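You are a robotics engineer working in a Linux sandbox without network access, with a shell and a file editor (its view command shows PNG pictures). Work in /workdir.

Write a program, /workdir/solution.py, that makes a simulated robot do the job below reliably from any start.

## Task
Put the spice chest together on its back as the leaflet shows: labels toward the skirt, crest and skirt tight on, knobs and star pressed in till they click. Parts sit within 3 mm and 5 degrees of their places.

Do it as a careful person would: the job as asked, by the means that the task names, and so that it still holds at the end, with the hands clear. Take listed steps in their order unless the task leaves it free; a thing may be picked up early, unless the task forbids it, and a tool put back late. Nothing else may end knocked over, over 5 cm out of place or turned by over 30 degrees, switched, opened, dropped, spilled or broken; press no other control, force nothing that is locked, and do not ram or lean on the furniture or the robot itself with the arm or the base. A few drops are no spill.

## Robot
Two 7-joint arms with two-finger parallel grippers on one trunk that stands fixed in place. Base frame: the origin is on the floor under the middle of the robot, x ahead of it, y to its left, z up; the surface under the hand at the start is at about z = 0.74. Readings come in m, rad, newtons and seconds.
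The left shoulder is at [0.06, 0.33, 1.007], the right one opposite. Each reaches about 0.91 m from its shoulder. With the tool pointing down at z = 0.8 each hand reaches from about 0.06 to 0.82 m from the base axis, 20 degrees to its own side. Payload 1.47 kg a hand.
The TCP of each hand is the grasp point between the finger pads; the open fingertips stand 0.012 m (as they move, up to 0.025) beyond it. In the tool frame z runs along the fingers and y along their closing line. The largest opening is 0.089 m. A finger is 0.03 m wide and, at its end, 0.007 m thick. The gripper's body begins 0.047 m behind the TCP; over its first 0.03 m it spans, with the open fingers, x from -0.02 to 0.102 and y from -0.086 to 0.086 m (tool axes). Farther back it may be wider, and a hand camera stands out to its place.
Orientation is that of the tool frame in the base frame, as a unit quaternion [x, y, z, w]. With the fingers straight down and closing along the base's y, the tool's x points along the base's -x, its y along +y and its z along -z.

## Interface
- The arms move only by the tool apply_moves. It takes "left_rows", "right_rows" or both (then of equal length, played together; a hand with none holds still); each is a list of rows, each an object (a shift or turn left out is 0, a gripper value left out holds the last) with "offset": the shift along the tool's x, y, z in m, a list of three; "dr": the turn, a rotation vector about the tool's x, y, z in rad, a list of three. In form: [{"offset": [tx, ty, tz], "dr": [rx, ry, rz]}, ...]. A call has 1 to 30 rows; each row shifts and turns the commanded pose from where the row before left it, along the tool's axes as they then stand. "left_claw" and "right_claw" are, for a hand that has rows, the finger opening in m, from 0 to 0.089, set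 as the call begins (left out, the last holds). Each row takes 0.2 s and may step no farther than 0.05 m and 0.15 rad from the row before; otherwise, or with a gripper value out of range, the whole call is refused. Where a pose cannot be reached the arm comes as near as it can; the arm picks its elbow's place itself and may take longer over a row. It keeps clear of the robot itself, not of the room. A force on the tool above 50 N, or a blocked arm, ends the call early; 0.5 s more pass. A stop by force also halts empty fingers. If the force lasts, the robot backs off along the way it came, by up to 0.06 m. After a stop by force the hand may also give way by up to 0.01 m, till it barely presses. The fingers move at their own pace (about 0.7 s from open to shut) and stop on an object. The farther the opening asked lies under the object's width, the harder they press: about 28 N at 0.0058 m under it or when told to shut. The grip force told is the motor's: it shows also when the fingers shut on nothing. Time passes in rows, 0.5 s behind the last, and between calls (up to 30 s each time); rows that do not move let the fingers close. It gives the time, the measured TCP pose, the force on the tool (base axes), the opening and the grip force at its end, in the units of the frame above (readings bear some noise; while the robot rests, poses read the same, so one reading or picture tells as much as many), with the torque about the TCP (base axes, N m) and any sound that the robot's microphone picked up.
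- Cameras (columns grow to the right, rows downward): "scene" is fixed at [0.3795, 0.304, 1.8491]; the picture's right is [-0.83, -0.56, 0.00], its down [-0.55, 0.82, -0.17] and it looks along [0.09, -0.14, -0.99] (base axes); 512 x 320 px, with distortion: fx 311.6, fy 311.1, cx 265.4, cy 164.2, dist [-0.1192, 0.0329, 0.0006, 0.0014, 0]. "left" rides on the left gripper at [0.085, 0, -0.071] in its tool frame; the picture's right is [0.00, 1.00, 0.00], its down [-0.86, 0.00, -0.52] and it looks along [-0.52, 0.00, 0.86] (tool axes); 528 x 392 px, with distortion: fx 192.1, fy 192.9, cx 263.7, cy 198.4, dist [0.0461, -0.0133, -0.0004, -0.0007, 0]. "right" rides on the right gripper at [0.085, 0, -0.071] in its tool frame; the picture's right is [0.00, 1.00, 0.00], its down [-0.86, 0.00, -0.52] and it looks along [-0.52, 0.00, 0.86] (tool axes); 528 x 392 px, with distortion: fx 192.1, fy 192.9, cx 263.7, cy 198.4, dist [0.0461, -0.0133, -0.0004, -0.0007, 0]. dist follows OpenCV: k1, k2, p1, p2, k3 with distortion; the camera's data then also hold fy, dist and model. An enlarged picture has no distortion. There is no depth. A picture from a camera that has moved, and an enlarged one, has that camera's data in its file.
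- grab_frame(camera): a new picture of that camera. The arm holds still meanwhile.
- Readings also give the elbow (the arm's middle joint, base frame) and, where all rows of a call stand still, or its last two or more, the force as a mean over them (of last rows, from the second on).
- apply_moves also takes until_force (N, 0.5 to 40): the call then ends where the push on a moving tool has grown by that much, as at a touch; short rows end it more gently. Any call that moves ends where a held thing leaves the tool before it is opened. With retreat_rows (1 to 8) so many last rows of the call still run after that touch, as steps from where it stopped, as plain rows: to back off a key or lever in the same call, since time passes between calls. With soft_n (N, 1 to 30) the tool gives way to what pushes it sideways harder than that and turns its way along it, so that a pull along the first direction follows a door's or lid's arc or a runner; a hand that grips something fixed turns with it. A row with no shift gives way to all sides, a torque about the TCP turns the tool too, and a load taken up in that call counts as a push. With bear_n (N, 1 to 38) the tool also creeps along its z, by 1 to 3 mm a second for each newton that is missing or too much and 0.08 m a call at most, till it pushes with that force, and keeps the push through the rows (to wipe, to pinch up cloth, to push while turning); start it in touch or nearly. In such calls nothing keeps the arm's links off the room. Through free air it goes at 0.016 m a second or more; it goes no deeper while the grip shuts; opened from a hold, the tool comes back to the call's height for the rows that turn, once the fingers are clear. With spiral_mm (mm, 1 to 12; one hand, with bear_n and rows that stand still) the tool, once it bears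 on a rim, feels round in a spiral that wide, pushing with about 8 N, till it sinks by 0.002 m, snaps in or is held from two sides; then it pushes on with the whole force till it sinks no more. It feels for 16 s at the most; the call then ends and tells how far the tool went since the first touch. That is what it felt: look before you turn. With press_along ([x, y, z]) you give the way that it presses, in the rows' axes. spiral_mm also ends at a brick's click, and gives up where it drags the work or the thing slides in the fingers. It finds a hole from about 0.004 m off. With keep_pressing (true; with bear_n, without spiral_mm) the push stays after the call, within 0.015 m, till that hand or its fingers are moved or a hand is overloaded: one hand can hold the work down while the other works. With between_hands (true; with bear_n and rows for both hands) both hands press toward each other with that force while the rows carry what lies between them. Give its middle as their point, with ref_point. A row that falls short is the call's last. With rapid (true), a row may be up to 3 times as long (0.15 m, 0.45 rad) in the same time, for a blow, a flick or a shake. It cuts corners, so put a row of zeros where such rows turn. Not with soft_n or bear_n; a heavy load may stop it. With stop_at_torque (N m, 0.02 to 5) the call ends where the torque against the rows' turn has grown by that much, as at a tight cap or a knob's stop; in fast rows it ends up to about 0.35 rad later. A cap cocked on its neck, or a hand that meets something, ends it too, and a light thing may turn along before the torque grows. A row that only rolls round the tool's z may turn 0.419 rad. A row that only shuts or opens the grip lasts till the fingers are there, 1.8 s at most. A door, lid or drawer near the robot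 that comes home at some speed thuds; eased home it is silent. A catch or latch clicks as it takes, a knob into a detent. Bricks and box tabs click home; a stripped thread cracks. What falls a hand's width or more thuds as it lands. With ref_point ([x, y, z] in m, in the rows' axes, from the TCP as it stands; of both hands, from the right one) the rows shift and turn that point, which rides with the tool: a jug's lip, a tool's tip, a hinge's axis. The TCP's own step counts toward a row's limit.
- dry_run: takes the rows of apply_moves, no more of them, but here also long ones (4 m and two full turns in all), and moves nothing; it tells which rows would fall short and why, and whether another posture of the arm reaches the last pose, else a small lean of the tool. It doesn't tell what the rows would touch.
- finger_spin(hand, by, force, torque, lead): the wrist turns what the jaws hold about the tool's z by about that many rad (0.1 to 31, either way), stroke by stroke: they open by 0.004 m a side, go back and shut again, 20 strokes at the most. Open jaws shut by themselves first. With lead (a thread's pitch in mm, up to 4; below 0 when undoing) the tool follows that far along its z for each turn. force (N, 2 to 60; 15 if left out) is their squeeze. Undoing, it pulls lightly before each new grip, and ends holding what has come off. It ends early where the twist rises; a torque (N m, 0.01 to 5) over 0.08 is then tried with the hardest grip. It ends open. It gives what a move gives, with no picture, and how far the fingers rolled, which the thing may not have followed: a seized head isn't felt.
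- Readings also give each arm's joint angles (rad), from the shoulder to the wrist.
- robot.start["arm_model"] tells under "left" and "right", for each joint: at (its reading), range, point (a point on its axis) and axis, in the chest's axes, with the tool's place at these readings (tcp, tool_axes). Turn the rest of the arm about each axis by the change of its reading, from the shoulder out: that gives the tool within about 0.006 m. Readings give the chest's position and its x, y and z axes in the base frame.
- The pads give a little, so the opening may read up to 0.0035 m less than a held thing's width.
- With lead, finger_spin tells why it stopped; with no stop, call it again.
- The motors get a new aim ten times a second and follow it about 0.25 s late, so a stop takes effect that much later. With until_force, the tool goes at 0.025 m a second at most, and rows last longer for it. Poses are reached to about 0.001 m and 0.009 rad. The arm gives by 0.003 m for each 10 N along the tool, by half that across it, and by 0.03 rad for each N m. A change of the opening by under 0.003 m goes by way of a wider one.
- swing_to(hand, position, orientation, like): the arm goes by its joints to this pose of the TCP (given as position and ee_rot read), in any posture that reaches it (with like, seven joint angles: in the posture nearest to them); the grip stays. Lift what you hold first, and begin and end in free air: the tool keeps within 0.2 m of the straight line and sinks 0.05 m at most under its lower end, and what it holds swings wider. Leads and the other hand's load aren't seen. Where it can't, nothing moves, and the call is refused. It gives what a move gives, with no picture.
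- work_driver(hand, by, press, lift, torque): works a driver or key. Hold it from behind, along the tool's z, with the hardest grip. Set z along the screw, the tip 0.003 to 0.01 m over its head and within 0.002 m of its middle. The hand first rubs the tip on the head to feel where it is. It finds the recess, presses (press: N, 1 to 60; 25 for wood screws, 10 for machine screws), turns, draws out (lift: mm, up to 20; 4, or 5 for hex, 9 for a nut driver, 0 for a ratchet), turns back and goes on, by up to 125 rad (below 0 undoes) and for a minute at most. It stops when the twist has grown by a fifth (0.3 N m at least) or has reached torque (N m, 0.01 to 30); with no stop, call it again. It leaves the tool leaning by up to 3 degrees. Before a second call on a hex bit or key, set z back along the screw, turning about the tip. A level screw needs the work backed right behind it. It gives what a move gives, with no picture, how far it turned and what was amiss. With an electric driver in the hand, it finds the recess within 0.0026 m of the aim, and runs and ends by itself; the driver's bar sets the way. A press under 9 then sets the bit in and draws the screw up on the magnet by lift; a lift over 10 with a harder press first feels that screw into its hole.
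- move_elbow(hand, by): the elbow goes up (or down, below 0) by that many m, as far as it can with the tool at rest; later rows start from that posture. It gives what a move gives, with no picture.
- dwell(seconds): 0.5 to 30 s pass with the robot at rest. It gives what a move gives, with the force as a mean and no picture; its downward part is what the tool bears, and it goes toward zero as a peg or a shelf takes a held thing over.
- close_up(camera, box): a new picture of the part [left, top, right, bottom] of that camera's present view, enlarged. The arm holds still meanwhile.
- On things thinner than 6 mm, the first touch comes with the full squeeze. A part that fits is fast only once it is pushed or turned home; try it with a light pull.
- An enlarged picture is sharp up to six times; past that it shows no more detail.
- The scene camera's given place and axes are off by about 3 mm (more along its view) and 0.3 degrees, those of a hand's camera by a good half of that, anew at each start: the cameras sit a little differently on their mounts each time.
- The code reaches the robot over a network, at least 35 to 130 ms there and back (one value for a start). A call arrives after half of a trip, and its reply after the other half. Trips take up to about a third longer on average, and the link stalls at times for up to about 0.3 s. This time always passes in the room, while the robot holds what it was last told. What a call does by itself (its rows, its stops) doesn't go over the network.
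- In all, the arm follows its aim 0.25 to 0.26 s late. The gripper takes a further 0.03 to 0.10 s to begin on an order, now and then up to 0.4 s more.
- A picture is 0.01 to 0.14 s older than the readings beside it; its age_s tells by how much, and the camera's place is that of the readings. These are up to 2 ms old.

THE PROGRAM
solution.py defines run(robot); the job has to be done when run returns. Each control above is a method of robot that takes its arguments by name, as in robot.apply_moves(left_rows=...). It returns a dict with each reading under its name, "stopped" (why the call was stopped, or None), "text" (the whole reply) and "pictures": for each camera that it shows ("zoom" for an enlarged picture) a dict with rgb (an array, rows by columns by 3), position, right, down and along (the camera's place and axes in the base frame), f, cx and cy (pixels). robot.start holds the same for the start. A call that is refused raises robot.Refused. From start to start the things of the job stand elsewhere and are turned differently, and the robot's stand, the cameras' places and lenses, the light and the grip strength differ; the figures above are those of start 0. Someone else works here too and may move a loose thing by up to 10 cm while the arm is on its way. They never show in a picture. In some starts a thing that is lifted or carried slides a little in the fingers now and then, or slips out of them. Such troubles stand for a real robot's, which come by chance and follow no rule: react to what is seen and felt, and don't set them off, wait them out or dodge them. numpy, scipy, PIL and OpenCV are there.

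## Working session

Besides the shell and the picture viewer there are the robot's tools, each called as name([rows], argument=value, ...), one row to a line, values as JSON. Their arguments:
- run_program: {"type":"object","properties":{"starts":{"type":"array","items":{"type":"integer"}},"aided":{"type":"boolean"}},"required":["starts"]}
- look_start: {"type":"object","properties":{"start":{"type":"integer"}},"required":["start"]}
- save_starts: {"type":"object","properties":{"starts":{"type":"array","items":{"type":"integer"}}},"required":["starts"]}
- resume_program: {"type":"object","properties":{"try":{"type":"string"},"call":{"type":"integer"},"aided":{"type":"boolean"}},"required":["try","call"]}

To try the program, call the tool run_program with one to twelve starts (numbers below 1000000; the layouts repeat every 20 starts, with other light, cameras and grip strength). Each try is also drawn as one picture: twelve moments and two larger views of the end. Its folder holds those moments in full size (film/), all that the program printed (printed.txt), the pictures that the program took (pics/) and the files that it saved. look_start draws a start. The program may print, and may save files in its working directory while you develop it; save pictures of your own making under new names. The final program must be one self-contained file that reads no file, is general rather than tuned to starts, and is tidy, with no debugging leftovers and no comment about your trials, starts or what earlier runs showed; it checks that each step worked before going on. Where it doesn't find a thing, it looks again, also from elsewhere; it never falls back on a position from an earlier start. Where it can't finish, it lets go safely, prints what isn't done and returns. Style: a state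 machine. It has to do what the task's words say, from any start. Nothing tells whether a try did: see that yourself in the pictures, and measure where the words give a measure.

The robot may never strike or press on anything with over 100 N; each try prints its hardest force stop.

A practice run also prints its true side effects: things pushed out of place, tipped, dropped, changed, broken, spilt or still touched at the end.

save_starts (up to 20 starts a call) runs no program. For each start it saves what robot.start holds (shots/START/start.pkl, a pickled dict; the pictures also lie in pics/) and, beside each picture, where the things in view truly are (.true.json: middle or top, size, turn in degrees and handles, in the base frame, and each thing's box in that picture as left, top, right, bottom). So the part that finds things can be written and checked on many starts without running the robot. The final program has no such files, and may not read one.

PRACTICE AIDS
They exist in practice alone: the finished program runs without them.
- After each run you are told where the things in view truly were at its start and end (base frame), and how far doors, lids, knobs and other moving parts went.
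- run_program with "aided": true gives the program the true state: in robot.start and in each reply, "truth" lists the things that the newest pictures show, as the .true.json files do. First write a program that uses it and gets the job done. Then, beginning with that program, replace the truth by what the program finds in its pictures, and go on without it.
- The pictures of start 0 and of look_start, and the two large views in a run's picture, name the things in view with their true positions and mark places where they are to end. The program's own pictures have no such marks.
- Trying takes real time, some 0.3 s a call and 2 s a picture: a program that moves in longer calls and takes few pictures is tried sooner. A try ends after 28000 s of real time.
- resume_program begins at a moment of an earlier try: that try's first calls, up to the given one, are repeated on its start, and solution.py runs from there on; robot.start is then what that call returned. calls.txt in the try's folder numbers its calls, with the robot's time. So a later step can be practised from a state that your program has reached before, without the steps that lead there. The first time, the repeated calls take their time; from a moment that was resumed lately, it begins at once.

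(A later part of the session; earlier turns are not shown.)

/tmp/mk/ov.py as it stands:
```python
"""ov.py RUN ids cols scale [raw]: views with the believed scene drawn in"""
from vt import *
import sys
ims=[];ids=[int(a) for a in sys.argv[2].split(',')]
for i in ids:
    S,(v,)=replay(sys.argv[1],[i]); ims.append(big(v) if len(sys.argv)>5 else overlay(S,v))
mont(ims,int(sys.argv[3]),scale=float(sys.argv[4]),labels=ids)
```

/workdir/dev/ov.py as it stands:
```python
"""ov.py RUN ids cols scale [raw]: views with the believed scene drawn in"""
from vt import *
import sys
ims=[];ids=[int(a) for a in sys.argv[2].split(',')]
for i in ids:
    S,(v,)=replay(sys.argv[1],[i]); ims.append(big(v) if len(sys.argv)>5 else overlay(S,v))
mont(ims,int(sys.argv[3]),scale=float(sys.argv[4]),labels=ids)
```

```bash
cd /workdir; cat src/60_scene.py; cat dev/dbg.py
```

```text
# ---------------------------------------------------------------------------------------------
# The scene: what stands where
# ---------------------------------------------------------------------------------------------

class Relief:
    """Maps of the table, seen from above."""

    CELL = 2 * MM
    CORNER = np.array([0.05, -0.8])
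    SIZE = (560, 880)

    @classmethod
    def cells(cls, points):
        index = ((points[..., :2] - np.float32(cls.CORNER)) / np.float32(cls.CELL) + 0.5).astype(np.int32)
        return np.clip(index[..., 0], 0, cls.SIZE[0] - 1), np.clip(index[..., 1], 0, cls.SIZE[1] - 1)

    @classmethod
    def points(cls, window, height):
        """The points of those cells that two slices pick."""
        x, y = [cls.CORNER[i] + np.arange(cls.SIZE[i])[window[i]] * cls.CELL for i in (0, 1)]
        return np.stack(np.broadcast_arrays(x[:, None], y, height), -1)

    @classmethod
    def window(cls, points, margin=0.0, stride=1):
        low, high = cls.cells(points.min(0) - margin), cls.cells(points.max(0) + margin)
        return tuple(slice(a, b + 1, stride) for a, b in zip(low, high))

    @classmethod
    def grown(cls, heights, margin):
        size = 2 * round(margin / cls.CELL) + 1
        return cv2.dilate(heights, cv2.getStructuringElement(cv2.MORPH_ELLIPSE, (size, size)))

    @classmethod
    def depth(cls, heights, points):
        """How far the deepest of each set of points lies under the heights."""
        return (heights[cls.cells(points)] - points[..., 2]).max(-1)

    @classmethod
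    def inside(cls, mask):
        """How far each cell lies inside the mask."""
        return cv2.distanceTransform(np.uint8(mask), cv2.DIST_L2, 5) * cls.CELL


LEVEL = np.array([6, 6, 0.3, 0.5, 0.5, 80]) * MM
ASKEW = np.array([6, 6, 4, 100, 100, 80]) * MM
SEATED = np.array([1.2, 1.2, 5, 30, 30, 50]) * MM
MOUNTED = np.array([3, 3, 5, 5, 5, 5]) * MM
EVERYWHERE = np.array([[0.2, -0.6, 0], [1.02, 0.8, 0]])


class Scene:
    """The things of the job, and the table that they stand on."""

    def __init__(self):
        self.rack = Thing('rack', Kind(rack_shape()))
        self.stand = Thing('peg board', Kind(stand_shape()))
        self.case = Thing('case', case_kind())
        self.long = Thing('long divider', divider_kind(long_divider_shape(), 30, (52, 70, 88)))
        short, knob = divider_kind(short_divider_shape(), 21, (36, 48)), knob_kind()
        self.shorts = [Thing('short divider', short) for _ in range(2)]
        self.crest = Thing('crest', board_kind(CREST_OUTLINE, [hole(0, 28.5, 16, 5)]))
        self.skirt = Thing('skirt', board_kind(SKIRT_OUTLINE))
        self.drawers = [Thing(colour + ' drawer', drawer_kind(colour))
                        for colour in ('red', 'yellow', 'green', 'blue', 'cream', 'brown')]
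        self.star = Thing('star', star_kind())
        self.knobs = [Thing('knob', knob) for _ in range(6)]
        self.dividers, self.boards, self.pegs = [self.long, *self.shorts], [self.crest, self.skirt], [self.star, *self.knobs]
        self.fixtures = [self.rack, self.stand]
        self.things = [self.case, self.rack, self.stand, *self.drawers, *self.boards, *self.dividers, *self.pegs]
        for divider, slot in zip(self.dividers, RACK_SLOTS):
            divider.put(shift(0, slot * MM, 8 * MM), self.rack)
        self.bare = self.off_table = None
        self.unknown = np.full(Relief.SIZE, TABLE, np.float32)
        self.patches = {}

    def standing(self, but=()):
        """The things that stand by themselves at a known place."""
        return [thing for thing in self.things
                if thing.host is None and thing.frame is not None and not thing.held and thing not in but]

    def patch(self, thing):
        """The window of the maps that a thing covers, and the heights of its top there."""
        key = thing.shape, thing.frame.tobytes()
        if self.patches.get(thing, (None,))[0] != key:
            window = Relief.window(thing.corners, Relief.CELL)
            back = inverse(thing.frame)
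            origins = place(back, Relief.points(window, TABLE + 1))
            depths = thing.shape.pierce(origins, -back[:3, 2], 0.5 * MM).min(-1)
            self.patches[thing] = key, window, TABLE + 1 - depths
        return self.patches[thing][1:]

    def heights(self, but=()):
        heights = np.full(Relief.SIZE, TABLE, np.float32)
        for thing in self.standing(but):
            window, top = self.patch(thing)
            heights[window] = np.maximum(heights[window], top)
        return heights

    def map_table(self, views):
        """Finds the bare table top. What stands behind it, like the leaflet, is taken to rise steeply."""
        points = Relief.points(np.s_[::2, ::2], TABLE)
        votes, voters = 0, 0
        for sight in self.sights(None, views):
            agreement, telling = sight.agreement(points, COLOUR['table'])
            weight = telling * norm(points - sight.eye) ** -4
            votes, voters = votes + weight * (agreement > 0.3), voters + weight
        seen = cv2.resize(cv2.blur(np.float32(votes > 0.55 * voters), (5, 5)), Relief.SIZE[::-1]) > 0.6
        covered = Relief.grown(self.heights(), 10 * MM) > TABLE
        ground = Relief.inside(Relief.inside(~(seen | covered)) < 25 * MM) > 25 * MM
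        patches = ndimage.label(Relief.inside(ground) > 15 * MM)[0]
        self.bare = ground & (Relief.inside(patches != np.bincount(patches[patches > 0]).argmax()) < 25 * MM)
        outline = cv2.convexHull(cv2.findNonZero(np.uint8(self.bare)))
        self.off_table = Relief.inside(cv2.fillConvexPoly(np.ones(Relief.SIZE, np.uint8), outline, 0))
        rows, columns = np.indices(Relief.SIZE)
        front, side = [np.median(self.bare.argmax(axis)[self.bare.any(axis)]) for axis in (0, 1)]
        behind = np.maximum.accumulate(np.where(self.bare & (columns > side + 5), rows, -1))
        rise = np.maximum(2.1 * (rows - behind) * Relief.CELL * (behind >= 0), 0.4 * Relief.inside(~self.bare))
        self.unknown = np.float32(TABLE + np.minimum(rise, 0.28) * (rows > front))

    def sights(self, thing, views):
        others = {other: other.frame for other in self.standing()}
        return [Sight(view, [(other.shape, frame) for other, frame in {**others, **view.loads}.items() if other is not thing])
                for view in views]

    @staticmethod
    def clearest(sights, shape, frame, least=0.25):
        """The sights, three at most, that show most of a shape in that pose, and at least that share of it."""
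        points = place(frame, shape.faces[::5, 0])
        shown = np.array([sight.lookup(points)[2].mean() for sight in sights])
        worth = shown ** 2 / np.array([norm(sight.eye - points.mean(0)) for sight in sights])
        return [sights[i] for i in np.argsort(-worth)[:3] if shown[i] > least and worth[i] > 0.4 * worth.max()]

    def refit(self, thing, views, frame=None, slack=LEVEL, least=0.06):
        """Fits a thing near to where it should be. None if the views don't show that place."""
        frame = thing.frame if frame is None else frame
        sights = self.clearest(self.sights(thing, views), thing.shape, frame, least)
        return fit_edges(thing.shape, frame, sights, np.eye(3), slack) if sights else None

    def likely_places(self, thing, sights, region, heights, count):
        """Points on top of the heights round which the views show the thing's colour."""
        shape = thing.shape
        stride = int(np.clip(shape.radius / 5 / Relief.CELL, 1, 6))
        window = Relief.window(region, 0, stride)
        floor = cv2.erode(heights, np.ones((5, 5), np.uint8))[window]
        tints = {COLOUR[piece.shape.colour] for piece in [thing, *thing.guests]}
        blur, blobs = 0.3 * shape.radius / (stride * Relief.CELL), []
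        for height in np.unique(place(thing.kind.rests, shape.heart[None])[:, 0, 2].round(2)):
            points = Relief.points(window, floor + height)
            votes, weights = 0, 0
            for sight in sights:
                agreement, telling = np.max([sight.agreement(points, tint) for tint in tints], 0)
                weight = norm(points - sight.eye) ** -3
                votes, weights = votes + weight * agreement, weights + weight * telling
            share = np.float32(np.clip(votes / (weights + 10), 0, 1))
            blobs.append(cv2.GaussianBlur(share, (0, 0), blur) - cv2.GaussianBlur(share, (0, 0), 2.2 * blur))
        blob = np.max(blobs, 0) * np.interp(self.off_table[window], (0.015, 0.04, 0.15), (1, 0.3, 0))
        peaks = (blob == ndimage.maximum_filter(blob, int(5 * blur))) & (blob > 0.02)
        return Relief.points(window, floor)[peaks][np.argsort(-blob[peaks])[:count]]

    def fit_at(self, thing, sights, point, enough=CONVINCING):
        """The best fit of a thing that lies in any way round a point of some level surface, or in a crack there."""
        shape, kind = thing.shape, thing.kind
        rests = pose(-place(kind.rests, shape.heart[None])[:, 0] * (1, 1, 0)) @ kind.rests
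        sights = self.clearest(sights, shape, pose(point) @ rests[0])
        if not sights:
            return Fit(pose(point))
        step = 0.2 * shape.radius
        offsets = np.arange(-2, 3) * step
        places = pose(point) @ shift(offsets[:, None], offsets).reshape(-1, 4, 4)
        fits = []
        for i, rest in enumerate(rests):
            span = 2 * np.pi / (kind.symmetry if i == 0 and not thing.guests else 1)
            poses = product(places, turn(Z, np.arange(0, span - 0.01, 20 * DEG)), rest)
            frames = match_colours(shape, poses, sights, SLIDING, 0.7 * step, 4 if i == 0 else 2)
            fits += [fit_edges(shape, frame, sights, np.eye(3), LEVEL) for frame in frames]
            if max(fit.merit for fit in fits) > enough:
                break
        best = max(fits, key=lambda fit: fit.merit)
        at_the_edge = not self.bare[Relief.window(point[None], 15 * MM)].all()
        if 0.6 < best.merit < CONVINCING and (at_the_edge or thing not in self.pegs):
            askew = fit_edges(shape, best.frame, sights, np.eye(3), ASKEW, (4 * MM, 2.5 * MM, 1.5 * MM))
            if askew.merit > max(best.merit + 0.08, 0.88):
                return askew
        return best

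    def fit_leaning(self, thing, sights, point, level):
        """The best fit of a thing that has fallen against another one round a point, given its best level pose there."""
        shape = thing.shape
        sights = self.clearest(sights, shape, pose(point - shape.heart * (1, 1, 0)))
        if not sights:
            return Fit(pose(point))
        rolls = np.arange(-150, 181, 30) if thing.kind.tumbles else np.arange(-90, 91, 30)
        attitudes = product(round_the_clock(18), turn(Y, np.radians([-20, 0, 20])), turn(X, rolls * DEG),
                            round_the_clock(4)[:2 if thing in self.drawers else 1])
        hearts, soles = place(attitudes, shape.heart[None])[:, 0], place(attitudes, shape.corners)[..., 2].min(-1)
        step = 0.2 * shape.radius
        offsets = np.arange(-2, 3) * step
        poses = product(pose(point), shift(offsets[:, None], offsets), pose(-np.c_[hearts[:, :2], soles]) @ attitudes)
        tips = np.radians([10, 20, 30])[:, None, None] * rotate(round_the_clock(8), X[None])[:, 0]
        tipped = about(place(level, shape.middle[None])[0], np.eye(3), np.c_[0 * tips, tips].reshape(-1, 6)) @ level
        tipped = raised(tipped, point[2] - place(tipped, shape.corners)[..., 2].min(-1))
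        fits = [fit_edges(shape, frame, sights, np.eye(3), ASKEW, (4 * MM, 2.5 * MM, 1.5 * MM))
                for frame in [*tipped, *match_colours(shape, poses, sights, TOPPLING, 0.7 * step, 4)]]
        return max(fits, key=lambda fit: fit.merit)

    def hunt(self, things, views, region):
        """Looks for things of one kind in a region, and notes where they are."""
        first, sights = things[0], self.sights(things[0], views)
        heights, fits = self.heights(), []

        def outside_others(fit):
            return np.mean(Relief.depth(heights, place(fit.frame, first.shape.faces[:, :1])) > 6 * MM) < 0.08

        count, fallen = 2 * len(things) + 6, any(thing.handled for thing in things) and first not in self.knobs
        points = list(self.likely_places(first, sights, region, heights, count))
        if fallen:
            lids = cv2.morphologyEx(heights, cv2.MORPH_CLOSE, np.ones((55, 55), np.uint8))
            points[:0] = [point for point in self.likely_places(first, sights, region, lids, 2)
                          if point[2] > TABLE + 0.05]
        levels = []
        for point in points:
            levels.append(self.fit_at(first, sights, point))
            fits += filter(outside_others, levels[-1:])
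            if sum(fit.merit > CONVINCING for fit in fits) == len(things):
                break
        if fallen and all(fit.outline < 0.8 for fit in fits):
            leaning = [self.fit_leaning(first, sights, point, level.frame) for point, level in zip(points[:4], levels)]
            least = max([CONVINCING] + [fit.merit + 0.1 for fit in fits])
            fits += [fit for fit in filter(outside_others, leaning) if fit.outline > 0.68 and fit.merit > least
                     and place(fit.frame, first.shape.corners)[:, 2].min() > TABLE - 4 * MM]
        missing = list(things)
        for fit in sorted(fits, key=lambda fit: -fit.merit):
            taken = any(norm(thing.frame[:3, 3] - fit.frame[:3, 3]) < thing.shape.radius
                        for thing in things if thing not in missing)
            if missing and fit.sure and not taken:
                missing.pop().put(fit.frame)

    def hunt_lost(self, views, region=EVERYWHERE, but=()):
        lost = [thing for thing in self.things if thing.host is None and thing.frame is None and thing not in but]
        for _, group in itertools.groupby(lost, lambda thing: thing.shape):
            self.hunt(list(group), views, region)

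    def track(self, thing, views, least=0.06):
        """The best fit of a thing within a centimetre of where it should be. None if the views don't show that place."""
        best = self.refit(thing, views, least=least)
        if best is None:
            return None
        for step in 7 * MM * thing.bearings[:, :3, 0]:
            fit = self.refit(thing, views, pose(step) @ thing.frame)
            if fit and fit.merit > best.merit + 0.02:
                best = fit
        return self.refit(thing, views, best.frame) or best

    def confirm(self, thing, views):
        """Tells whether the views show a thing about where it should be, and if so notes its exact pose."""
        fit = self.track(thing, views)
        if fit and fit.good:
            thing.put(fit.frame)
        return bool(fit and fit.good)

    def identify(self, thing, views):
        """Like confirm, but also tries the other ways in which the thing may lie about there."""
        best = self.track(thing, views)
        if best is None:
            return False
        if best.merit < CONVINCING or (thing.kind.tumbles and not thing.guests):
            heart = place(thing.frame, thing.shape.heart[None])[0]
            floor = max(thing.corners[:, 2].min(), TABLE)
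            other = self.fit_at(thing, self.sights(thing, views), np.r_[heart[:2], floor], enough=np.inf)
            if other.sure and other.merit > best.merit + 0.02:
                best = other
        if best.good:
            thing.put(best.frame)
            if thing in self.drawers and not thing.guests and lean(thing.frame) < 0.2 and self.is_turned(thing, views):
                thing.turn_round()
        return best.good

    def is_turned(self, drawer, views):
        """Whether a drawer's knob hole, which is dark and lies off the middle, shows on the wrong side of it."""
        patch = shift(0, 4.3 * MM, DRAWER_HEIGHT) @ round_the_clock(6) @ shift(x=1.8 * MM)
        points = place(drawer.frame @ round_the_clock(2), patch[:, :3, 3])
        contrast = 0
        for sight in self.sights(drawer.root, views):
            if sight.lookup(points)[2].all():
                light = sample(sight.view.tones()[..., 0], sight.view.project(points)[0]).mean(-1)
                contrast += light[0] - light[1]
        return contrast > 0.35

    def review(self, views, region=EVERYWHERE):
        """Checks all things in a region against new views, and looks for those that aren't where they were.

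        A part that has fallen comes first, since it may hide others.
        """
        self.hunt_lost(views, region, [thing for thing in self.things if not thing.handled])
        fallen = [thing for thing in self.things if thing.handled and thing.frame is None]
        for thing in self.standing():
            if np.all((region[0, :2] < thing.middle[:2]) & (thing.middle[:2] < region[1, :2])):
                fit = self.track(thing, views, 0.25)
                if fit:
                    thing.put(fit.frame if fit.good or (fallen and fit.merit > 0.55) else None)
        self.hunt_lost(views, region)

    def adjust(self, views, lenses):
        """Refines how the cameras sit on their mounts, together with the poses of all things that they show."""
        things = self.standing()
        unknowns = [*lenses, *things]
        slack = np.ravel([MOUNTED] * len(lenses) + [LEVEL] * len(things))
        change = np.ravel([untwist(lens.error) for lens in lenses] + [np.zeros(6)] * len(things))
        for reach in (3 * MM, 2 * MM, 1.5 * MM):
            profiles, motions = [], []
            for thing in things:
                for sight in self.sights(thing, views):
                    if edges := sight.edge_profiles(thing.shape, thing.frame, reach):
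                        rows = np.zeros((len(edges.points), len(unknowns), 6))
                        rows[:, unknowns.index(thing)] = edges.motions(thing.middle, np.eye(3))
                        rows[:, unknowns.index(sight.view.lens)] = -edges.motions(sight.eye, sight.view.frame[:3, :3])
                        profiles.append(edges)
                        motions.append(rows.reshape(len(rows), -1))
            if not profiles:
                return
            step = Edges.join(profiles).settle(np.concatenate(motions), reach, slack, change)[0]
            change += step
            for unknown, own in zip(unknowns, step.reshape(-1, 6)):
                if unknown in lenses:
                    unknown.error = unknown.error @ twist(own)
                else:
                    unknown.put(about(unknown.middle, np.eye(3), own) @ unknown.frame)

    def explore(self, views, lenses):
        """Makes the first sense of the table: the large things set the cameras right for the small ones."""
        for _ in range(2):
            self.map_table(views)
            self.hunt_lost(views, but=self.pegs)
        self.adjust(views, lenses)
        self.map_table(views)
        self.review(views)
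        self.map_table(views)

    def fit_in_hand(self, thing, view, tool):
        """Fits a held thing, which may have slid down between the pads or, less likely, sideways or round."""
        shape, axes, sights = thing.shape, tool[:3, :3], self.sights(thing, [view])
        slack = np.array([1.5, 0.5, 2, 8, 0.7 / shape.radius, 12]) * MM
        best, pads = Fit(thing.frame), tool[:3, 3] + 15 * MM * axes[:, 2]
        mishaps = [(0, pitch) for pitch in either_way(0, 8, 16, 24)] + [(aside, 0) for aside in either_way(3, 6, 9, 12)]
        for aside, pitch in sorted(mishaps, key=norm):
            for slide in np.arange(0, 24, 3):
                moved = pose((aside * np.cross(axes[:, 1], Z) - slide * Z) * MM) @ thing.frame
                start = about(pads, axes, [0, 0, 0, 0, pitch * DEG, 0]) @ moved
                fit = fit_edges(shape, start, sights, axes, slack, (2.5 * MM, 1.2 * MM))
                if fit.pinned + fit.merit > best.pinned + best.merit + 0.1:
                    best = fit
            if best.good and aside == pitch == 0:
                break
        return best
# ---- development instrumentation (not part of the final program)
import pickle as _pk, time as _tm
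_LOG=open('log.txt','w'); _T0=_tm.time(); _N=[0,0.0,0]; _J=[None]; _NOW=['']; _TRUTH=[None]
def _f(x):
    if isinstance(x,np.ndarray): return '('+' '.join(f'{v:.1f}' for v in x.ravel())+')'
    return f'{x:.2f}' if isinstance(x,(float,np.floating)) else str(x)
def log(*a): print(f'[{_N[1]:4.0f} c{_N[2]}]',*map(_f,a),file=_LOG,flush=True)
def _show(T): return None if T is None else np.r_[T[:3,3]*1000,np.arctan2(T[1,0],T[0,0])/DEG,lean(T)/DEG]
def _delta(A,B): return untwist(inverse(A)@B)*np.r_[[1000]*3,[1/DEG]*3]
_call=Rig.call
def _logged(self,control,**k):
    try: r=_call(self,control,**k)
    except self.robot.Refused as e: log('    REFUSED',control,str(e)[:200]); raise
    _N[1]=r['time']; _N[2]+=1
    extra=[l for l in r['text'].split('\n') if l.strip() and not l.startswith(('time','left_','right_','chest','left joints','right joints'))]
    h='left' if 'left_rows' in k or k.get('hand')=='left' else 'right'
    if r['stopped'] or extra or 'until_force' in k or k.get(h+'_claw')==0:
        a=getattr(self,h); st=_J[0].stance
        log('    .',control[:5],h[0],len(k.get(h+'_rows',[])),(r['stopped'] or '')[:70],[e[:110] for e in extra if not r['stopped'] or r['stopped'] not in e] or '','F',a.force,'T',a.torque*10,'w',a.width*1000,
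            'off',(a.tool[:3,3]-st.tool[:3,3])*1000 if _NOW[0] not in('press','push') and st and (st.spot.host is None or st.spot.host.frame is not None) else a.tool[:3,3]*1000)
    return r
Rig.call=_logged
def _state():
    S=_J[0].scene; return [(t.local,t.host and S.things.index(t.host),t.held) for t in S.things]
_view=Arm.view
def _saved(self,picture):
    v=_view(self,picture); _N[0]+=1; _N[2]+=1; v.id=_N[0]
    d=dict(picture); d['rgb']=cv2.imencode('.png',picture['rgb'])[1]; d['cam']=self.side; d['truth']=_TRUTH[0]; d['time']=_N[1]; d['lens']=(self.lens.error,self.lens.table); d['things']=_state()
    d['state']={a.side+k:x for a in self.rig.arms for k,x in (('_grip_width',a.width),('_position',a.tool[:3,3]),('_ee_rot',Rotation.from_matrix(a.tool[:3,:3]).as_quat()))}
    _pk.dump(d,open(f'v{_N[0]:03d}.pkl','wb')); return v
Arm.view=_saved
_refit=Scene.refit; _track=Scene.track; _IN=[0]
def _fitlog(tag,thing,views,f):
    if len(views)<3 or not(f and f.good): log('    '+tag,thing.name,'v',views[-1].id,*(('ok' if f.good else 'BAD',f.outline,f.colour,_delta(thing.frame,f.frame)) if f else ('UNSEEN',)))
def _refit_logged(self,thing,views,frame=None,**k):
    f=_refit(self,thing,views,frame,**k)
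    if frame is None and not _IN[0]: _fitlog('fit',thing,views,f)
    return f
def _track_logged(self,thing,views,least=0.06):
    _IN[0]=1; f=_track(self,thing,views,least); _IN[0]=0
    if least<.1 or f and (not f.good or apart(f.frame,thing.frame)[0]>.002): _fitlog('trk',thing,views,f)
    return f
Scene.refit=_refit_logged; Scene.track=_track_logged
_inhand=Scene.fit_in_hand
def _inhand_logged(self,thing,view,tool):
    f=_inhand(self,thing,view,tool); log('    hand',thing.name,'v',view.id,'ok' if f.good else 'BAD',f.outline,f.colour,_delta(thing.frame,f.frame),'lean',lean(f.frame)/DEG); return f
Scene.fit_in_hand=_inhand_logged
_ident=Scene.identify
def _ident_logged(self,thing,views):
    a=thing.frame; r=_ident(self,thing,views)
    if r and (apart(a,thing.frame)[0]>.004 or apart(a,thing.frame)[1]>.15): log('    now',thing.name,_show(thing.frame))
    return r
Scene.identify=_ident_logged
_review=Scene.review
def _review_logged(self,views,region=EVERYWHERE):
    a=[t.local for t in self.things]; _review(self,views,region)
    for t,b in zip(self.things,a):
        if _J[0].surveys and t.host is None and (b is None or t.local is None or apart(b,t.local)[0]>.004): log('    found',t.name,_show(t.local))
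Scene.review=_review_logged
_hunt=Scene.hunt_lost
def _hunt_logged(self,views,region=EVERYWHERE,but=()):
    a=[t for t in self.things if t.host is None and t.local is None and t not in but]; _hunt(self,views,region,but)
    if len(a)>6: log('    first hunt; missing',[t.name for t in a if t.local is None],'tipped',[(t.name,round(lean(t.local)/DEG)) for t in a if t.local is not None and lean(t.local)>.2])
Scene.hunt_lost=_hunt_logged
_swing=Arm.swing
def _swing_logged(self,target,joints):
    if self.load: log('    loaded swing',joints-self.joints,np.array(apart(self.aim,target))*[1000,57])
    return _swing(self,target,joints)
Arm.swing=_swing_logged
_note=Job.note
def _note_logged(self,setback,state):
    log('SETBACK',self.part and self.part.name,':',setback); self.setbacks[self.part]+=1
    return state if self.setbacks[self.part]<=_PATIENCE and _N[1]<_LIMIT else State.STOP
Job.note=_note_logged; _PATIENCE=8; _LIMIT=1800; _WALL=3300
def _wrap(name):
    f=getattr(Job,name)
    def g(self):
        _J[0]=self; _NOW[0]=name; st=self.stance; t0=_tm.process_time()
        if name in('approach','carry','hand_over','level','nudge','press','push','search','survey','inspect','recover','stop'): log(name.upper(),self.part and self.part.name)
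        if name in('grip','place'): log(name.upper(),self.part.name,st.arm.side[0],'tool',_show(st.tool@DOWN),'lift',st.lift*1000,'open',st.opening*1000,'cost',st.cost,st.spot.host.name if st.spot.host else 'table','GOAL'*(st.spot in self.goals))
        if name!='stop' and (_tm.time()-_T0>_WALL or _N[1]>_LIMIT): log('SETBACK out of time'); return State.STOP
        try: return f(self)
        finally:
            if _tm.process_time()-t0>6: log('    cpu',name,_tm.process_time()-t0)
            if name in('push','inspect') and self.scene.case.frame is not None: log('    gaps',*[self.board_offset(b)*[1000,1000,57] for b in self.scene.boards if self.lined_up(b)])
            if name=='survey': _pk.dump({'frames':[t.local for t in self.scene.things],'bare':self.scene.bare,'unknown':self.scene.unknown},open(f'scene{self.surveys}.pkl','wb'))
    setattr(Job,name,g)
for _s in State: _wrap(_s.name.lower())
class _Spy:
    """records the truth of aided runs beside the views"""
    def __init__(s,r): s._r=r; s.start=r.start; s.Refused=r.Refused; _pk.dump({k:v for k,v in r.start.items()},open('start.pkl','wb'))
    def __getattr__(s,n):
        f=getattr(s._r,n)
        def g(**k):
            r=f(**k)
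            if 'truth' in r and r.get('pictures'): _TRUTH[0]=r['truth']
            return r
        return g
```

```bash
cd /workdir/dev; python ov.py 024_start84 94,95,107,108 2 1.3; grep -n "first hunt\|found" ../runs/024_start84/log.txt | cut -c1-200
```

```text
2:[  38 c24]     first hunt; missing [] tipped []
3:[  38 c24]     first hunt; missing ['knob'] tipped []
171:[ 352 c205]     found knob (601.1 560.2 764.6 164.1 137.0)
318:[ 574 c344]     found knob (679.8 697.6 744.3 -40.4 72.0)
399:[ 664 c396]     found knob None
416:[ 706 c421]     found knob (818.0 -316.8 740.0 0.1 0.0)
```

View /tmp/a.png

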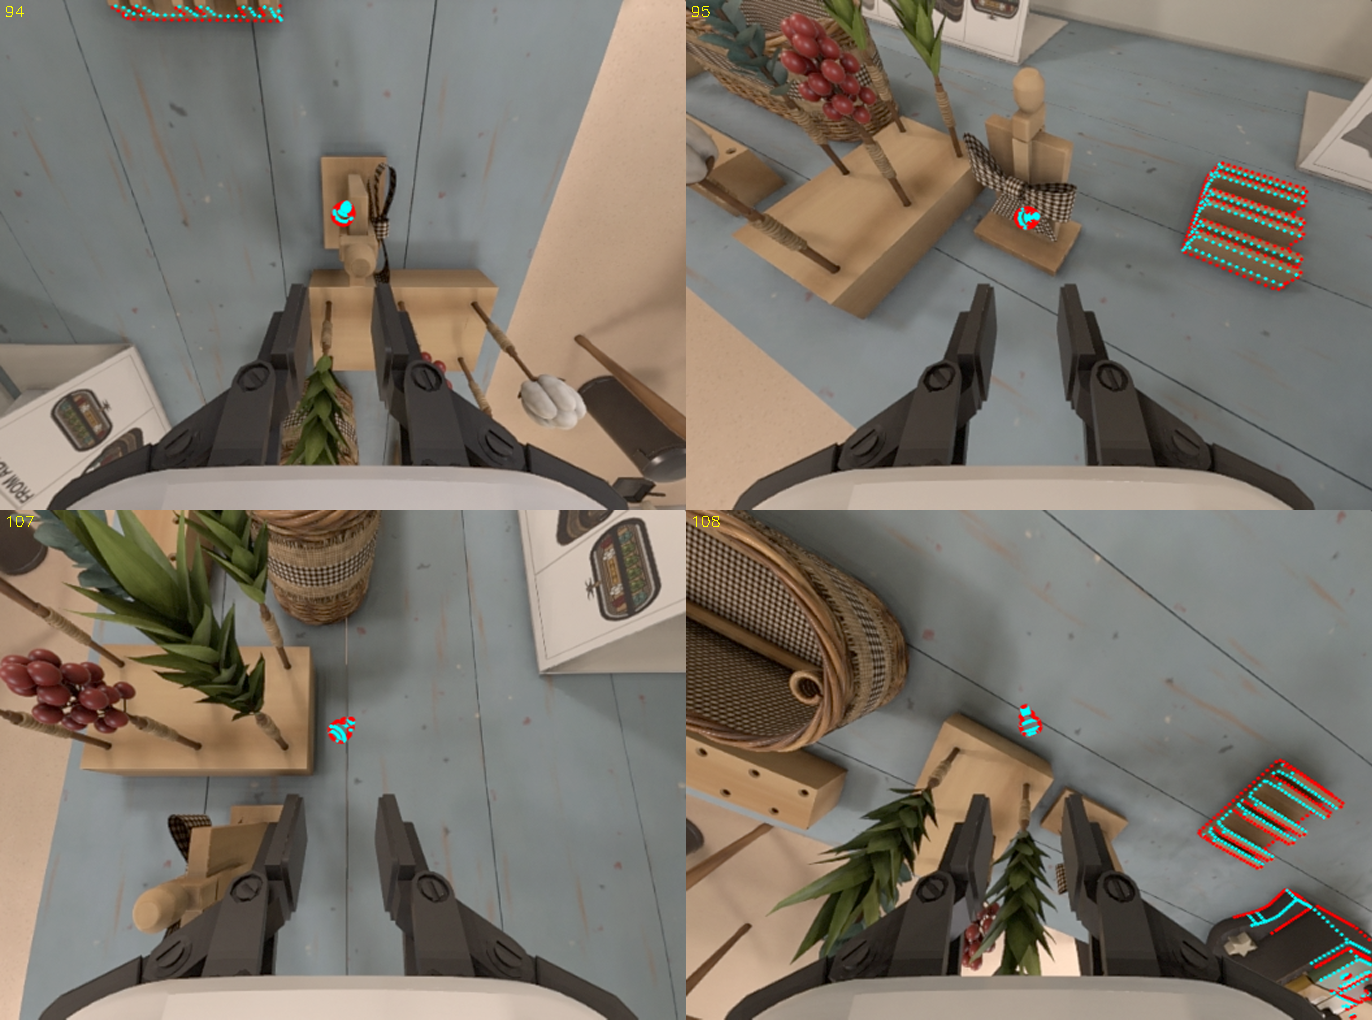

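```bash
cd /workdir; cat src/40_vision.py; cat dev/rp.py
```

```text
# ---------------------------------------------------------------------------------------------
# Vision
# ---------------------------------------------------------------------------------------------

TONE_LOW, TONE_STEP, TONE_BINS = np.array([-2.2, -0.5, -1.5]), np.array([0.1, 0.03, 0.035]), (32, 62, 62)


def colour_table():
    """For each bin of tones: how well it agrees with each colour of the palette, from -1 to 1."""
    tones = TONE_LOW + (np.indices(TONE_BINS).reshape(3, -1).T + 0.5) * TONE_STEP
    distance = np.stack([norm((tones - mean) / spread) for mean, spread in PALETTE.values()], -1)
    nearest = np.minimum(distance.min(-1, keepdims=True), 3.5)
    agreement = np.clip(1 - (distance - nearest) / 1.2, -1, 1)
    return np.c_[agreement, np.zeros(len(tones))].astype(np.float32)


AGREEMENT = colour_table()


def tones_of(rgb):
    mix = np.array([[1 / 3, 1 / 3, 1 / 3], [1, -1, 0], [0, -1, 1]], np.float32)
    return cv2.transform(np.log(rgb.astype(np.float32) + 6), mix)


def sample(image, pixels):
    """Interpolated values of an image at pixels (n, m, 2)."""
    return cv2.remap(image, np.float32(pixels), None, cv2.INTER_LINEAR, borderMode=cv2.BORDER_REPLICATE)


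@dataclass(eq=False)
class Lens:
    """What is learnt about a camera: how it really sits on its mount, and how it sees the table top."""
    error: np.ndarray = field(default_factory=lambda: np.eye(4))
    table: np.ndarray = field(default_factory=lambda: np.array([4.7, -0.17, 0.09]))


class View:
    """One picture with its camera, and the hands and their loads as they stood at the time."""

    COARSE = 4

    def __init__(self, picture, lens):
        self.rgb, self.lens = picture['rgb'], lens
        self.hands, self.loads = [], {}
        axes = np.c_[picture['right'], picture['down'], picture['along']]
        self.given = pose(picture['position'], Rotation.from_matrix(axes).as_matrix())
        self.focal = np.array([picture['f'], picture.get('fy', picture['f'])])
        self.centre = np.array([picture['cx'], picture['cy']])
        self.distortion = np.array(picture.get('dist', np.zeros(5)), float)
        self.size = np.array(self.rgb.shape[1::-1])
        self.cache = {}

    @property
    def frame(self):
        return self.given @ self.lens.error

    def remember(self, key, make):
        if key not in self.cache:
            self.cache[key] = make()
        return self.cache[key]

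    def project(self, points):
        """Pixels of points, and which of them lie in the picture."""
        frame = self.frame
        local = (points - frame[:3, 3]) @ frame[:3, :3]
        depth = np.maximum(local[..., 2], 1e-3)
        x, y = np.clip(local[..., 0] / depth, -1.6, 1.6), np.clip(local[..., 1] / depth, -1.6, 1.6)
        if self.distortion.any():
            k1, k2, p1, p2, k3 = self.distortion
            r = x * x + y * y
            gain = 1 + r * (k1 + r * (k2 + r * k3)) + 2 * (p1 * y + p2 * x)
            x, y = x * gain + p2 * r, y * gain + p1 * r
        u, v = x * self.focal[0] + self.centre[0], y * self.focal[1] + self.centre[1]
        inside = (local[..., 2] > 0.02) & (u > 1) & (v > 1) & (u < self.size[0] - 2) & (v < self.size[1] - 2)
        return np.stack([u, v], -1), inside

    def local_rays(self, pixels):
        matrix = np.array([[self.focal[0], 0, self.centre[0]], [0, self.focal[1], self.centre[1]], [0, 0, 1]])
        flat = cv2.undistortPoints(np.reshape(pixels, (-1, 1, 2)).astype(float), matrix, self.distortion)
        return unit(np.c_[flat[:, 0], np.ones(len(flat))]).reshape(np.shape(pixels)[:-1] + (3,))

    def grain(self, point):
        """The size of a pixel at that point."""
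        return abs((point - self.frame[:3, 3]) @ self.frame[:3, 2]) / self.focal[0]

    def tones(self):
        return cv2.GaussianBlur(tones_of(self.rgb), (0, 0), 0.7)

    def table_tones(self, expected, tolerance):
        """The tones of those pixels that probably show the table top."""
        tones = tones_of(self.rgb[:self.size[1] * 3 // 4:5, ::5]).reshape(-1, 3)
        return tones[(np.abs(tones - expected) < (0.9, tolerance, tolerance)).all(-1)]

    def bins(self):
        """Each pixel's row in the table of colours."""
        def make():
            table = self.table_tones(self.lens.table, 0.06)
            level = np.percentile(table[:, 0], 60) if len(table) > 400 else self.lens.table[0]
            reference = np.r_[np.clip(level, self.lens.table[0] - 0.2, self.lens.table[0] + 0.4), self.lens.table[1:]]
            index = ((self.tones() - np.float32(reference + TONE_LOW)) / np.float32(TONE_STEP)).astype(np.int32)
            return np.ravel_multi_index(np.moveaxis(index, -1, 0), TONE_BINS, mode='clip').astype(np.int32)
        return self.remember('bins', make)

    def layer(self, body, frame):
        """A coarse rendering of one body: its window in the picture, distances and colours."""
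        def make():
            grid = np.stack(np.meshgrid(*[np.arange(0, n, self.COARSE) + 1.5 for n in self.size]), -1)
            rays = self.remember('rays', lambda: np.float32(self.local_rays(grid)))
            eye = inverse(frame) @ self.frame
            towards = (body.middle - eye[:3, 3]) @ eye[:3, :3]
            cone = np.sqrt(1 - (body.radius / norm(towards)) ** 2) if norm(towards) > body.radius else -1
            cells = np.flatnonzero(rays @ unit(towards) > cone)
            hits = body.pierce(eye[:3, 3], rotate(eye, rays.reshape(-1, 3)[cells]))
            hits[hits < 0] = np.inf
            met = np.isfinite(hits).any(-1)
            return cells[met], hits[met].min(-1), body.tints[hits[met].argmin(-1)]
        return self.remember((body, (inverse(frame) @ self.frame).tobytes()), make)

    def backdrop(self, others):
        """Coarse pictures of the distance to, and the colour of, the robot and other known things."""
        shape = tuple(-(-self.size[::-1] // self.COARSE))
        distance, tint = np.full(shape, 9.0, np.float32), np.full(shape, -1)
        for body, frame in self.hands + others:
            cells, near, colours = self.layer(body, frame)
            front = near < distance.flat[cells]
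            distance.flat[cells[front]], tint.flat[cells[front]] = near[front], colours[front]
        return cv2.erode(distance, np.ones((3, 3), np.uint8)), tint


class Edges(NamedTuple):
    """Points on a shape's edges, and for each the edges that a picture shows near to it."""
    points: np.ndarray
    across: np.ndarray          # the way across the edge
    offsets: np.ndarray         # distances along that way
    strength: np.ndarray        # how clear an edge lies at each distance
    outline: np.ndarray         # whether the point is on an outline
    grain: np.ndarray           # the size of a pixel there

    @classmethod
    def join(cls, many):
        return cls(*map(np.concatenate, zip(*many)))

    def motions(self, centre, axes):
        """How each point moves across its edge with shifts along, and turns about, axes through a centre."""
        return np.c_[self.across @ axes, np.cross(self.points - centre, self.across) @ axes]

    def settle(self, motions, reach, slack, change):
        """The step of some numbers, which should stay within about the slack, that brings the points onto edges.

        Also tells how well each point then lies on one. The numbers have already moved by the change.
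        """
        finest, step = np.maximum(0.3 * MM, 0.55 * self.grain), np.zeros(len(slack))
        for share in (0.7, 0.5, 0.35, 0.25, 0.15, 0.1, 0.1):
            miss = self.offsets - (motions @ step)[:, None]
            pull = self.strength * np.exp(-0.5 * (miss / np.maximum(share * reach, finest)[:, None]) ** 2)
            mass = pull.sum(-1) + 1e-9
            weight = mass / (mass + 0.3) * np.where(self.outline, 1, 0.5) / (3 * finest) ** 2
            step += np.linalg.solve(motions.T @ (weight[:, None] * motions) + np.diag(slack ** -2.0),
                                    motions.T @ (weight * np.sum(pull * miss, -1) / mass) - (change + step) / slack ** 2)
        return step, np.max(self.strength * np.exp(-0.5 * (miss / (1.6 * finest[:, None])) ** 2), -1)


class Sight:
    """A view as it is used to find one thing among known others."""

    def __init__(self, view, others):
        self.view, self.eye = view, view.frame[:3, 3]
        self.distance, self.tint = view.backdrop(others)

    def lookup(self, points):
        """For points: pixel rows and columns, whether they can be seen, and the colour known behind."""
        pixels, inside = self.view.project(points)
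        column, row = np.moveaxis(np.where(inside[..., None], pixels + 0.5, 0).astype(int), -1, 0)
        cell = row // View.COARSE, column // View.COARSE
        return row, column, inside & (norm(points - self.eye) < self.distance[cell] + 4 * MM), self.tint[cell]

    def agreement(self, points, tints):
        """How well the colours at points agree with those given, and where that says anything."""
        row, column, seen, behind = self.lookup(points)
        telling = seen & (behind != tints)
        return AGREEMENT[self.view.bins()[row, column], tints] * telling, telling

    def coverage(self, shape, poses):
        """For each pose, roughly: the agreeing less the disagreeing share of the surface."""
        eyes = place(inverse(poses), self.eye[None])
        faces, tints = shape.faces[::3], shape.face_tints[::3]
        facing = np.maximum(np.sum(unit(eyes - shape.middle) * faces[:, 1], -1), 0)
        return np.average(self.agreement(place(poses, faces[:, 0]), tints)[0], -1, facing + 1e-6)

    def visible_edges(self, shape, frame):
        """The edge samples that the shape doesn't hide itself, and which of all are on an outline."""
        eye = place(inverse(frame), self.eye[None])[0]
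        point, tangent, first, second = np.swapaxes(shape.edges, 0, 1)
        outline = np.sum((eye - point) * first, -1) * np.sum((eye - point) * second, -1) < 0
        chosen = np.flatnonzero((outline | shape.sharp) & (norm(np.cross(unit(eye - point), tangent)) > 0.3))
        return chosen[shape.shows(point[chosen], eye)], outline

    def probes(self, shape, frame):
        """Points of the shape that should show a colour (weight over 0) and points round it that should not."""
        eye = place(inverse(frame), self.eye[None])[0]
        facing = np.sum(unit(eye - shape.faces[:, 0]) * shape.faces[:, 1], -1)
        faces = np.flatnonzero(facing > 0.1)
        faces = faces[shape.shows(shape.faces[faces, 0], eye)]
        edges, outline = self.visible_edges(shape, frame)
        edges = edges[outline[edges]][::2]
        point, tangent, first, second = np.swapaxes(shape.edges[edges], 0, 1)
        out = unit(np.cross(point - eye, tangent))
        out *= np.sign(np.sum(out * (first + second), -1, keepdims=True)) * (1.2 * MM + 0.02 * shape.radius)
        rim = np.isinf(shape.pierce(eye, point + out - eye)).all(-1)
        band = np.full(rim.sum(), 0.5 / max(rim.sum(), 1))
        return (np.concatenate([shape.faces[faces, 0], (point - out)[rim], (point + out)[rim]]),
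                np.concatenate([shape.face_tints[faces], shape.edge_tints[edges][rim], shape.edge_tints[edges][rim]]),
                np.concatenate([facing[faces] / facing[faces].sum(), band, -band]))

    def colour_match(self, shape, frame):
        """The agreeing less the disagreeing share of the visible surface, and the share that tells anything."""
        points, tints, weights = self.probes(shape, frame)
        agreement, telling = self.agreement(place(frame, points), tints)
        return agreement @ np.maximum(weights, 0) / 1.5, telling @ np.maximum(weights, 0) / 1.5

    def edge_profiles(self, shape, frame, reach):
        """The shape's visible edges with what the picture shows across them; None if there are hardly any."""
        chosen, outline = self.visible_edges(shape, frame)
        world, tangent = place(frame, shape.edges[:, 0]), shape.edges[:, 1]
        chosen = chosen[self.lookup(world[chosen])[2]]
        if len(chosen) < 6:
            return None
        world, tangent = world[chosen], rotate(frame, tangent[chosen])
        across = unit(np.cross(world - self.eye, tangent))
        grain = max(self.view.grain(world.mean(0)), reach / 14)
        offsets = np.linspace(-1, 1, 41) * (reach + 2 * grain)
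        line = world[:, None] + offsets[:, None] * across[:, None]
        tones = self.view.remember('tones', self.view.tones)
        profile = np.mean([sample(tones, self.view.project(line + s * grain * tangent[:, None])[0])
                           for s in (-0.8, 0.8)], 0)
        width = 0.6 * grain / (offsets[1] - offsets[0])
        slope = ndimage.gaussian_filter1d(profile, width, axis=1, order=1, mode='nearest') * 3.5 * width
        step = norm(slope * (1, 1.6, 1.6))
        peak = (step >= ndimage.maximum_filter1d(step, 3, axis=1)) & (np.abs(offsets) < offsets[-1] - grain)
        strength = peak * step ** 2 / (step ** 2 + 0.07 ** 2)
        rise, bend = np.gradient(step, axis=1), np.diff(step, 2, axis=1, prepend=0, append=0)
        fine = np.clip(-rise / np.minimum(bend, -1e-6), -0.5, 0.5) * (offsets[1] - offsets[0])
        return Edges(world, across, offsets + fine, strength, outline[chosen], np.full(len(chosen), grain))


@dataclass
class Fit:
    """A pose, with how well the pictures bear it out."""
    frame: np.ndarray
    outline: float = 0.0        # the share of its edges that were found
    colour: float = 0.0         # the agreement of its colours
    pinned: float = 0.0         # the share of its edges found, counting those that fix the pose

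    @property
    def merit(self):
        return self.outline + 0.4 * self.colour

    @property
    def good(self):
        return self.outline > 0.5 and self.colour > -0.15 and self.merit > 0.73

    @property
    def sure(self):
        """Good enough for a thing that wasn't expected there."""
        return self.outline > 0.55 and self.colour > 0.2 and self.merit > 0.78


CONVINCING = 0.97


def about(centre, axes, change):
    """The motion that shifts and turns by the change, in these axes and about this centre."""
    pivot = pose(centre, axes)
    return pivot @ twist(change) @ inverse(pivot)


def fit_edges(shape, frame, sights, axes, slack, reaches=(4 * MM, 1.5 * MM)):
    """Moves a pose, by about the slack (six numbers in those axes), till the shape's edges lie on the pictures'."""
    start, change = frame, np.zeros(6)
    centre = place(start, shape.middle[None])[0]
    for reach in reaches:
        profiles = [found for found in (sight.edge_profiles(shape, frame, reach) for sight in sights) if found]
        if not profiles:
            return Fit(start)
        edges = Edges.join(profiles)
        motions = edges.motions(centre, axes)
        step, found = edges.settle(motions, reach, slack, change)
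        change += step
        frame = about(centre, axes, change) @ start
    agreeing, telling = np.sum([sight.colour_match(shape, frame) for sight in sights], 0)
    return Fit(frame, np.average(found, weights=np.where(edges.outline, 1, 0.3)), agreeing / (telling + 0.05),
               np.average(found, weights=norm(motions * slack) ** 2))


def distinct(shape, poses, scores, count, spacing):
    """The best of the poses, leaving out those that bring the shape near to where a better one has it."""
    marks = place(poses, shape.middle + shape.radius * np.array([X, Y, Z, -X]) * 0.7)
    chosen, scores = [], scores.copy()
    while len(chosen) < count and np.isfinite(scores.max()):
        chosen.append(scores.argmax())
        scores[norm(marks - marks[chosen[-1]]).max(-1) < spacing] = -np.inf
    return poses[chosen]


SLIDING, TOPPLING = [(0, 1, 5)], [(0, 1, 5), (2, 3, 4), (0, 2, 4), (1, 2, 3)] * 2


def match_colours(shape, poses, sights, freedoms, step, count):
    """Climbs from the best of the poses to where the colours agree most, along three of the six motions at a time."""
    moves = np.array(list(itertools.product((0, -1, 1), repeat=3))) @ np.eye(6)[np.array(freedoms)]
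    moves[..., 3:] /= shape.radius
    steps = step * 0.65 ** np.arange(max(2, np.log(0.9 * MM / step) / np.log(0.65)))
    rough = np.sum([sight.coverage(shape, poses) for sight in sights], 0)
    peaks, heights = [], []
    for frame in distinct(shape, poses, rough, 2 * count, 1.5 * step):
        for i, (size, move) in enumerate(itertools.product(steps, moves)):
            if i % 3 == 0:
                probes = [sight.probes(shape, frame) for sight in sights]
            tried = about(place(frame, shape.middle[None])[0], np.eye(3), move * size) @ frame
            scores = np.sum([sight.agreement(place(tried, points), tints)[0] @ weights
                             for sight, (points, tints, weights) in zip(sights, probes)], 0)
            frame = tried[scores.argmax()]
        peaks.append(frame)
        heights.append(scores.max())
    return distinct(shape, np.array(peaks), np.array(heights), count, 3 * MM)
"""job(run, view id): a Job with the scene as believed at that view"""
import os; os.environ['OMP_NUM_THREADS']='1'
from vt import *
import lib
class R:
    class Refused(Exception): pass
def job(run,ids,done=()):
    S,V=replay(run,ids); r=R(); r.start=pickle.load(open(glob.glob(f'/workdir/runs/{run}')[0]+'/start.pkl','rb'))
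    old=lib.Scene; lib.Scene=lambda: S; J=Job(r); lib.Scene=old
    for t in S.things:
        if t.host is not None and t.root in (S.case,S.crest): J.done.add(t)
    for b in S.boards:
        if J.lined_up(b) and J.board_offset(b)[1]<.003: J.done.add(b)
    return J,S,V
def st(s): return s and (s.arm.side,show(s.tool@DOWN),'lift',round(s.lift*1000),'cost',round(s.cost,2))
```

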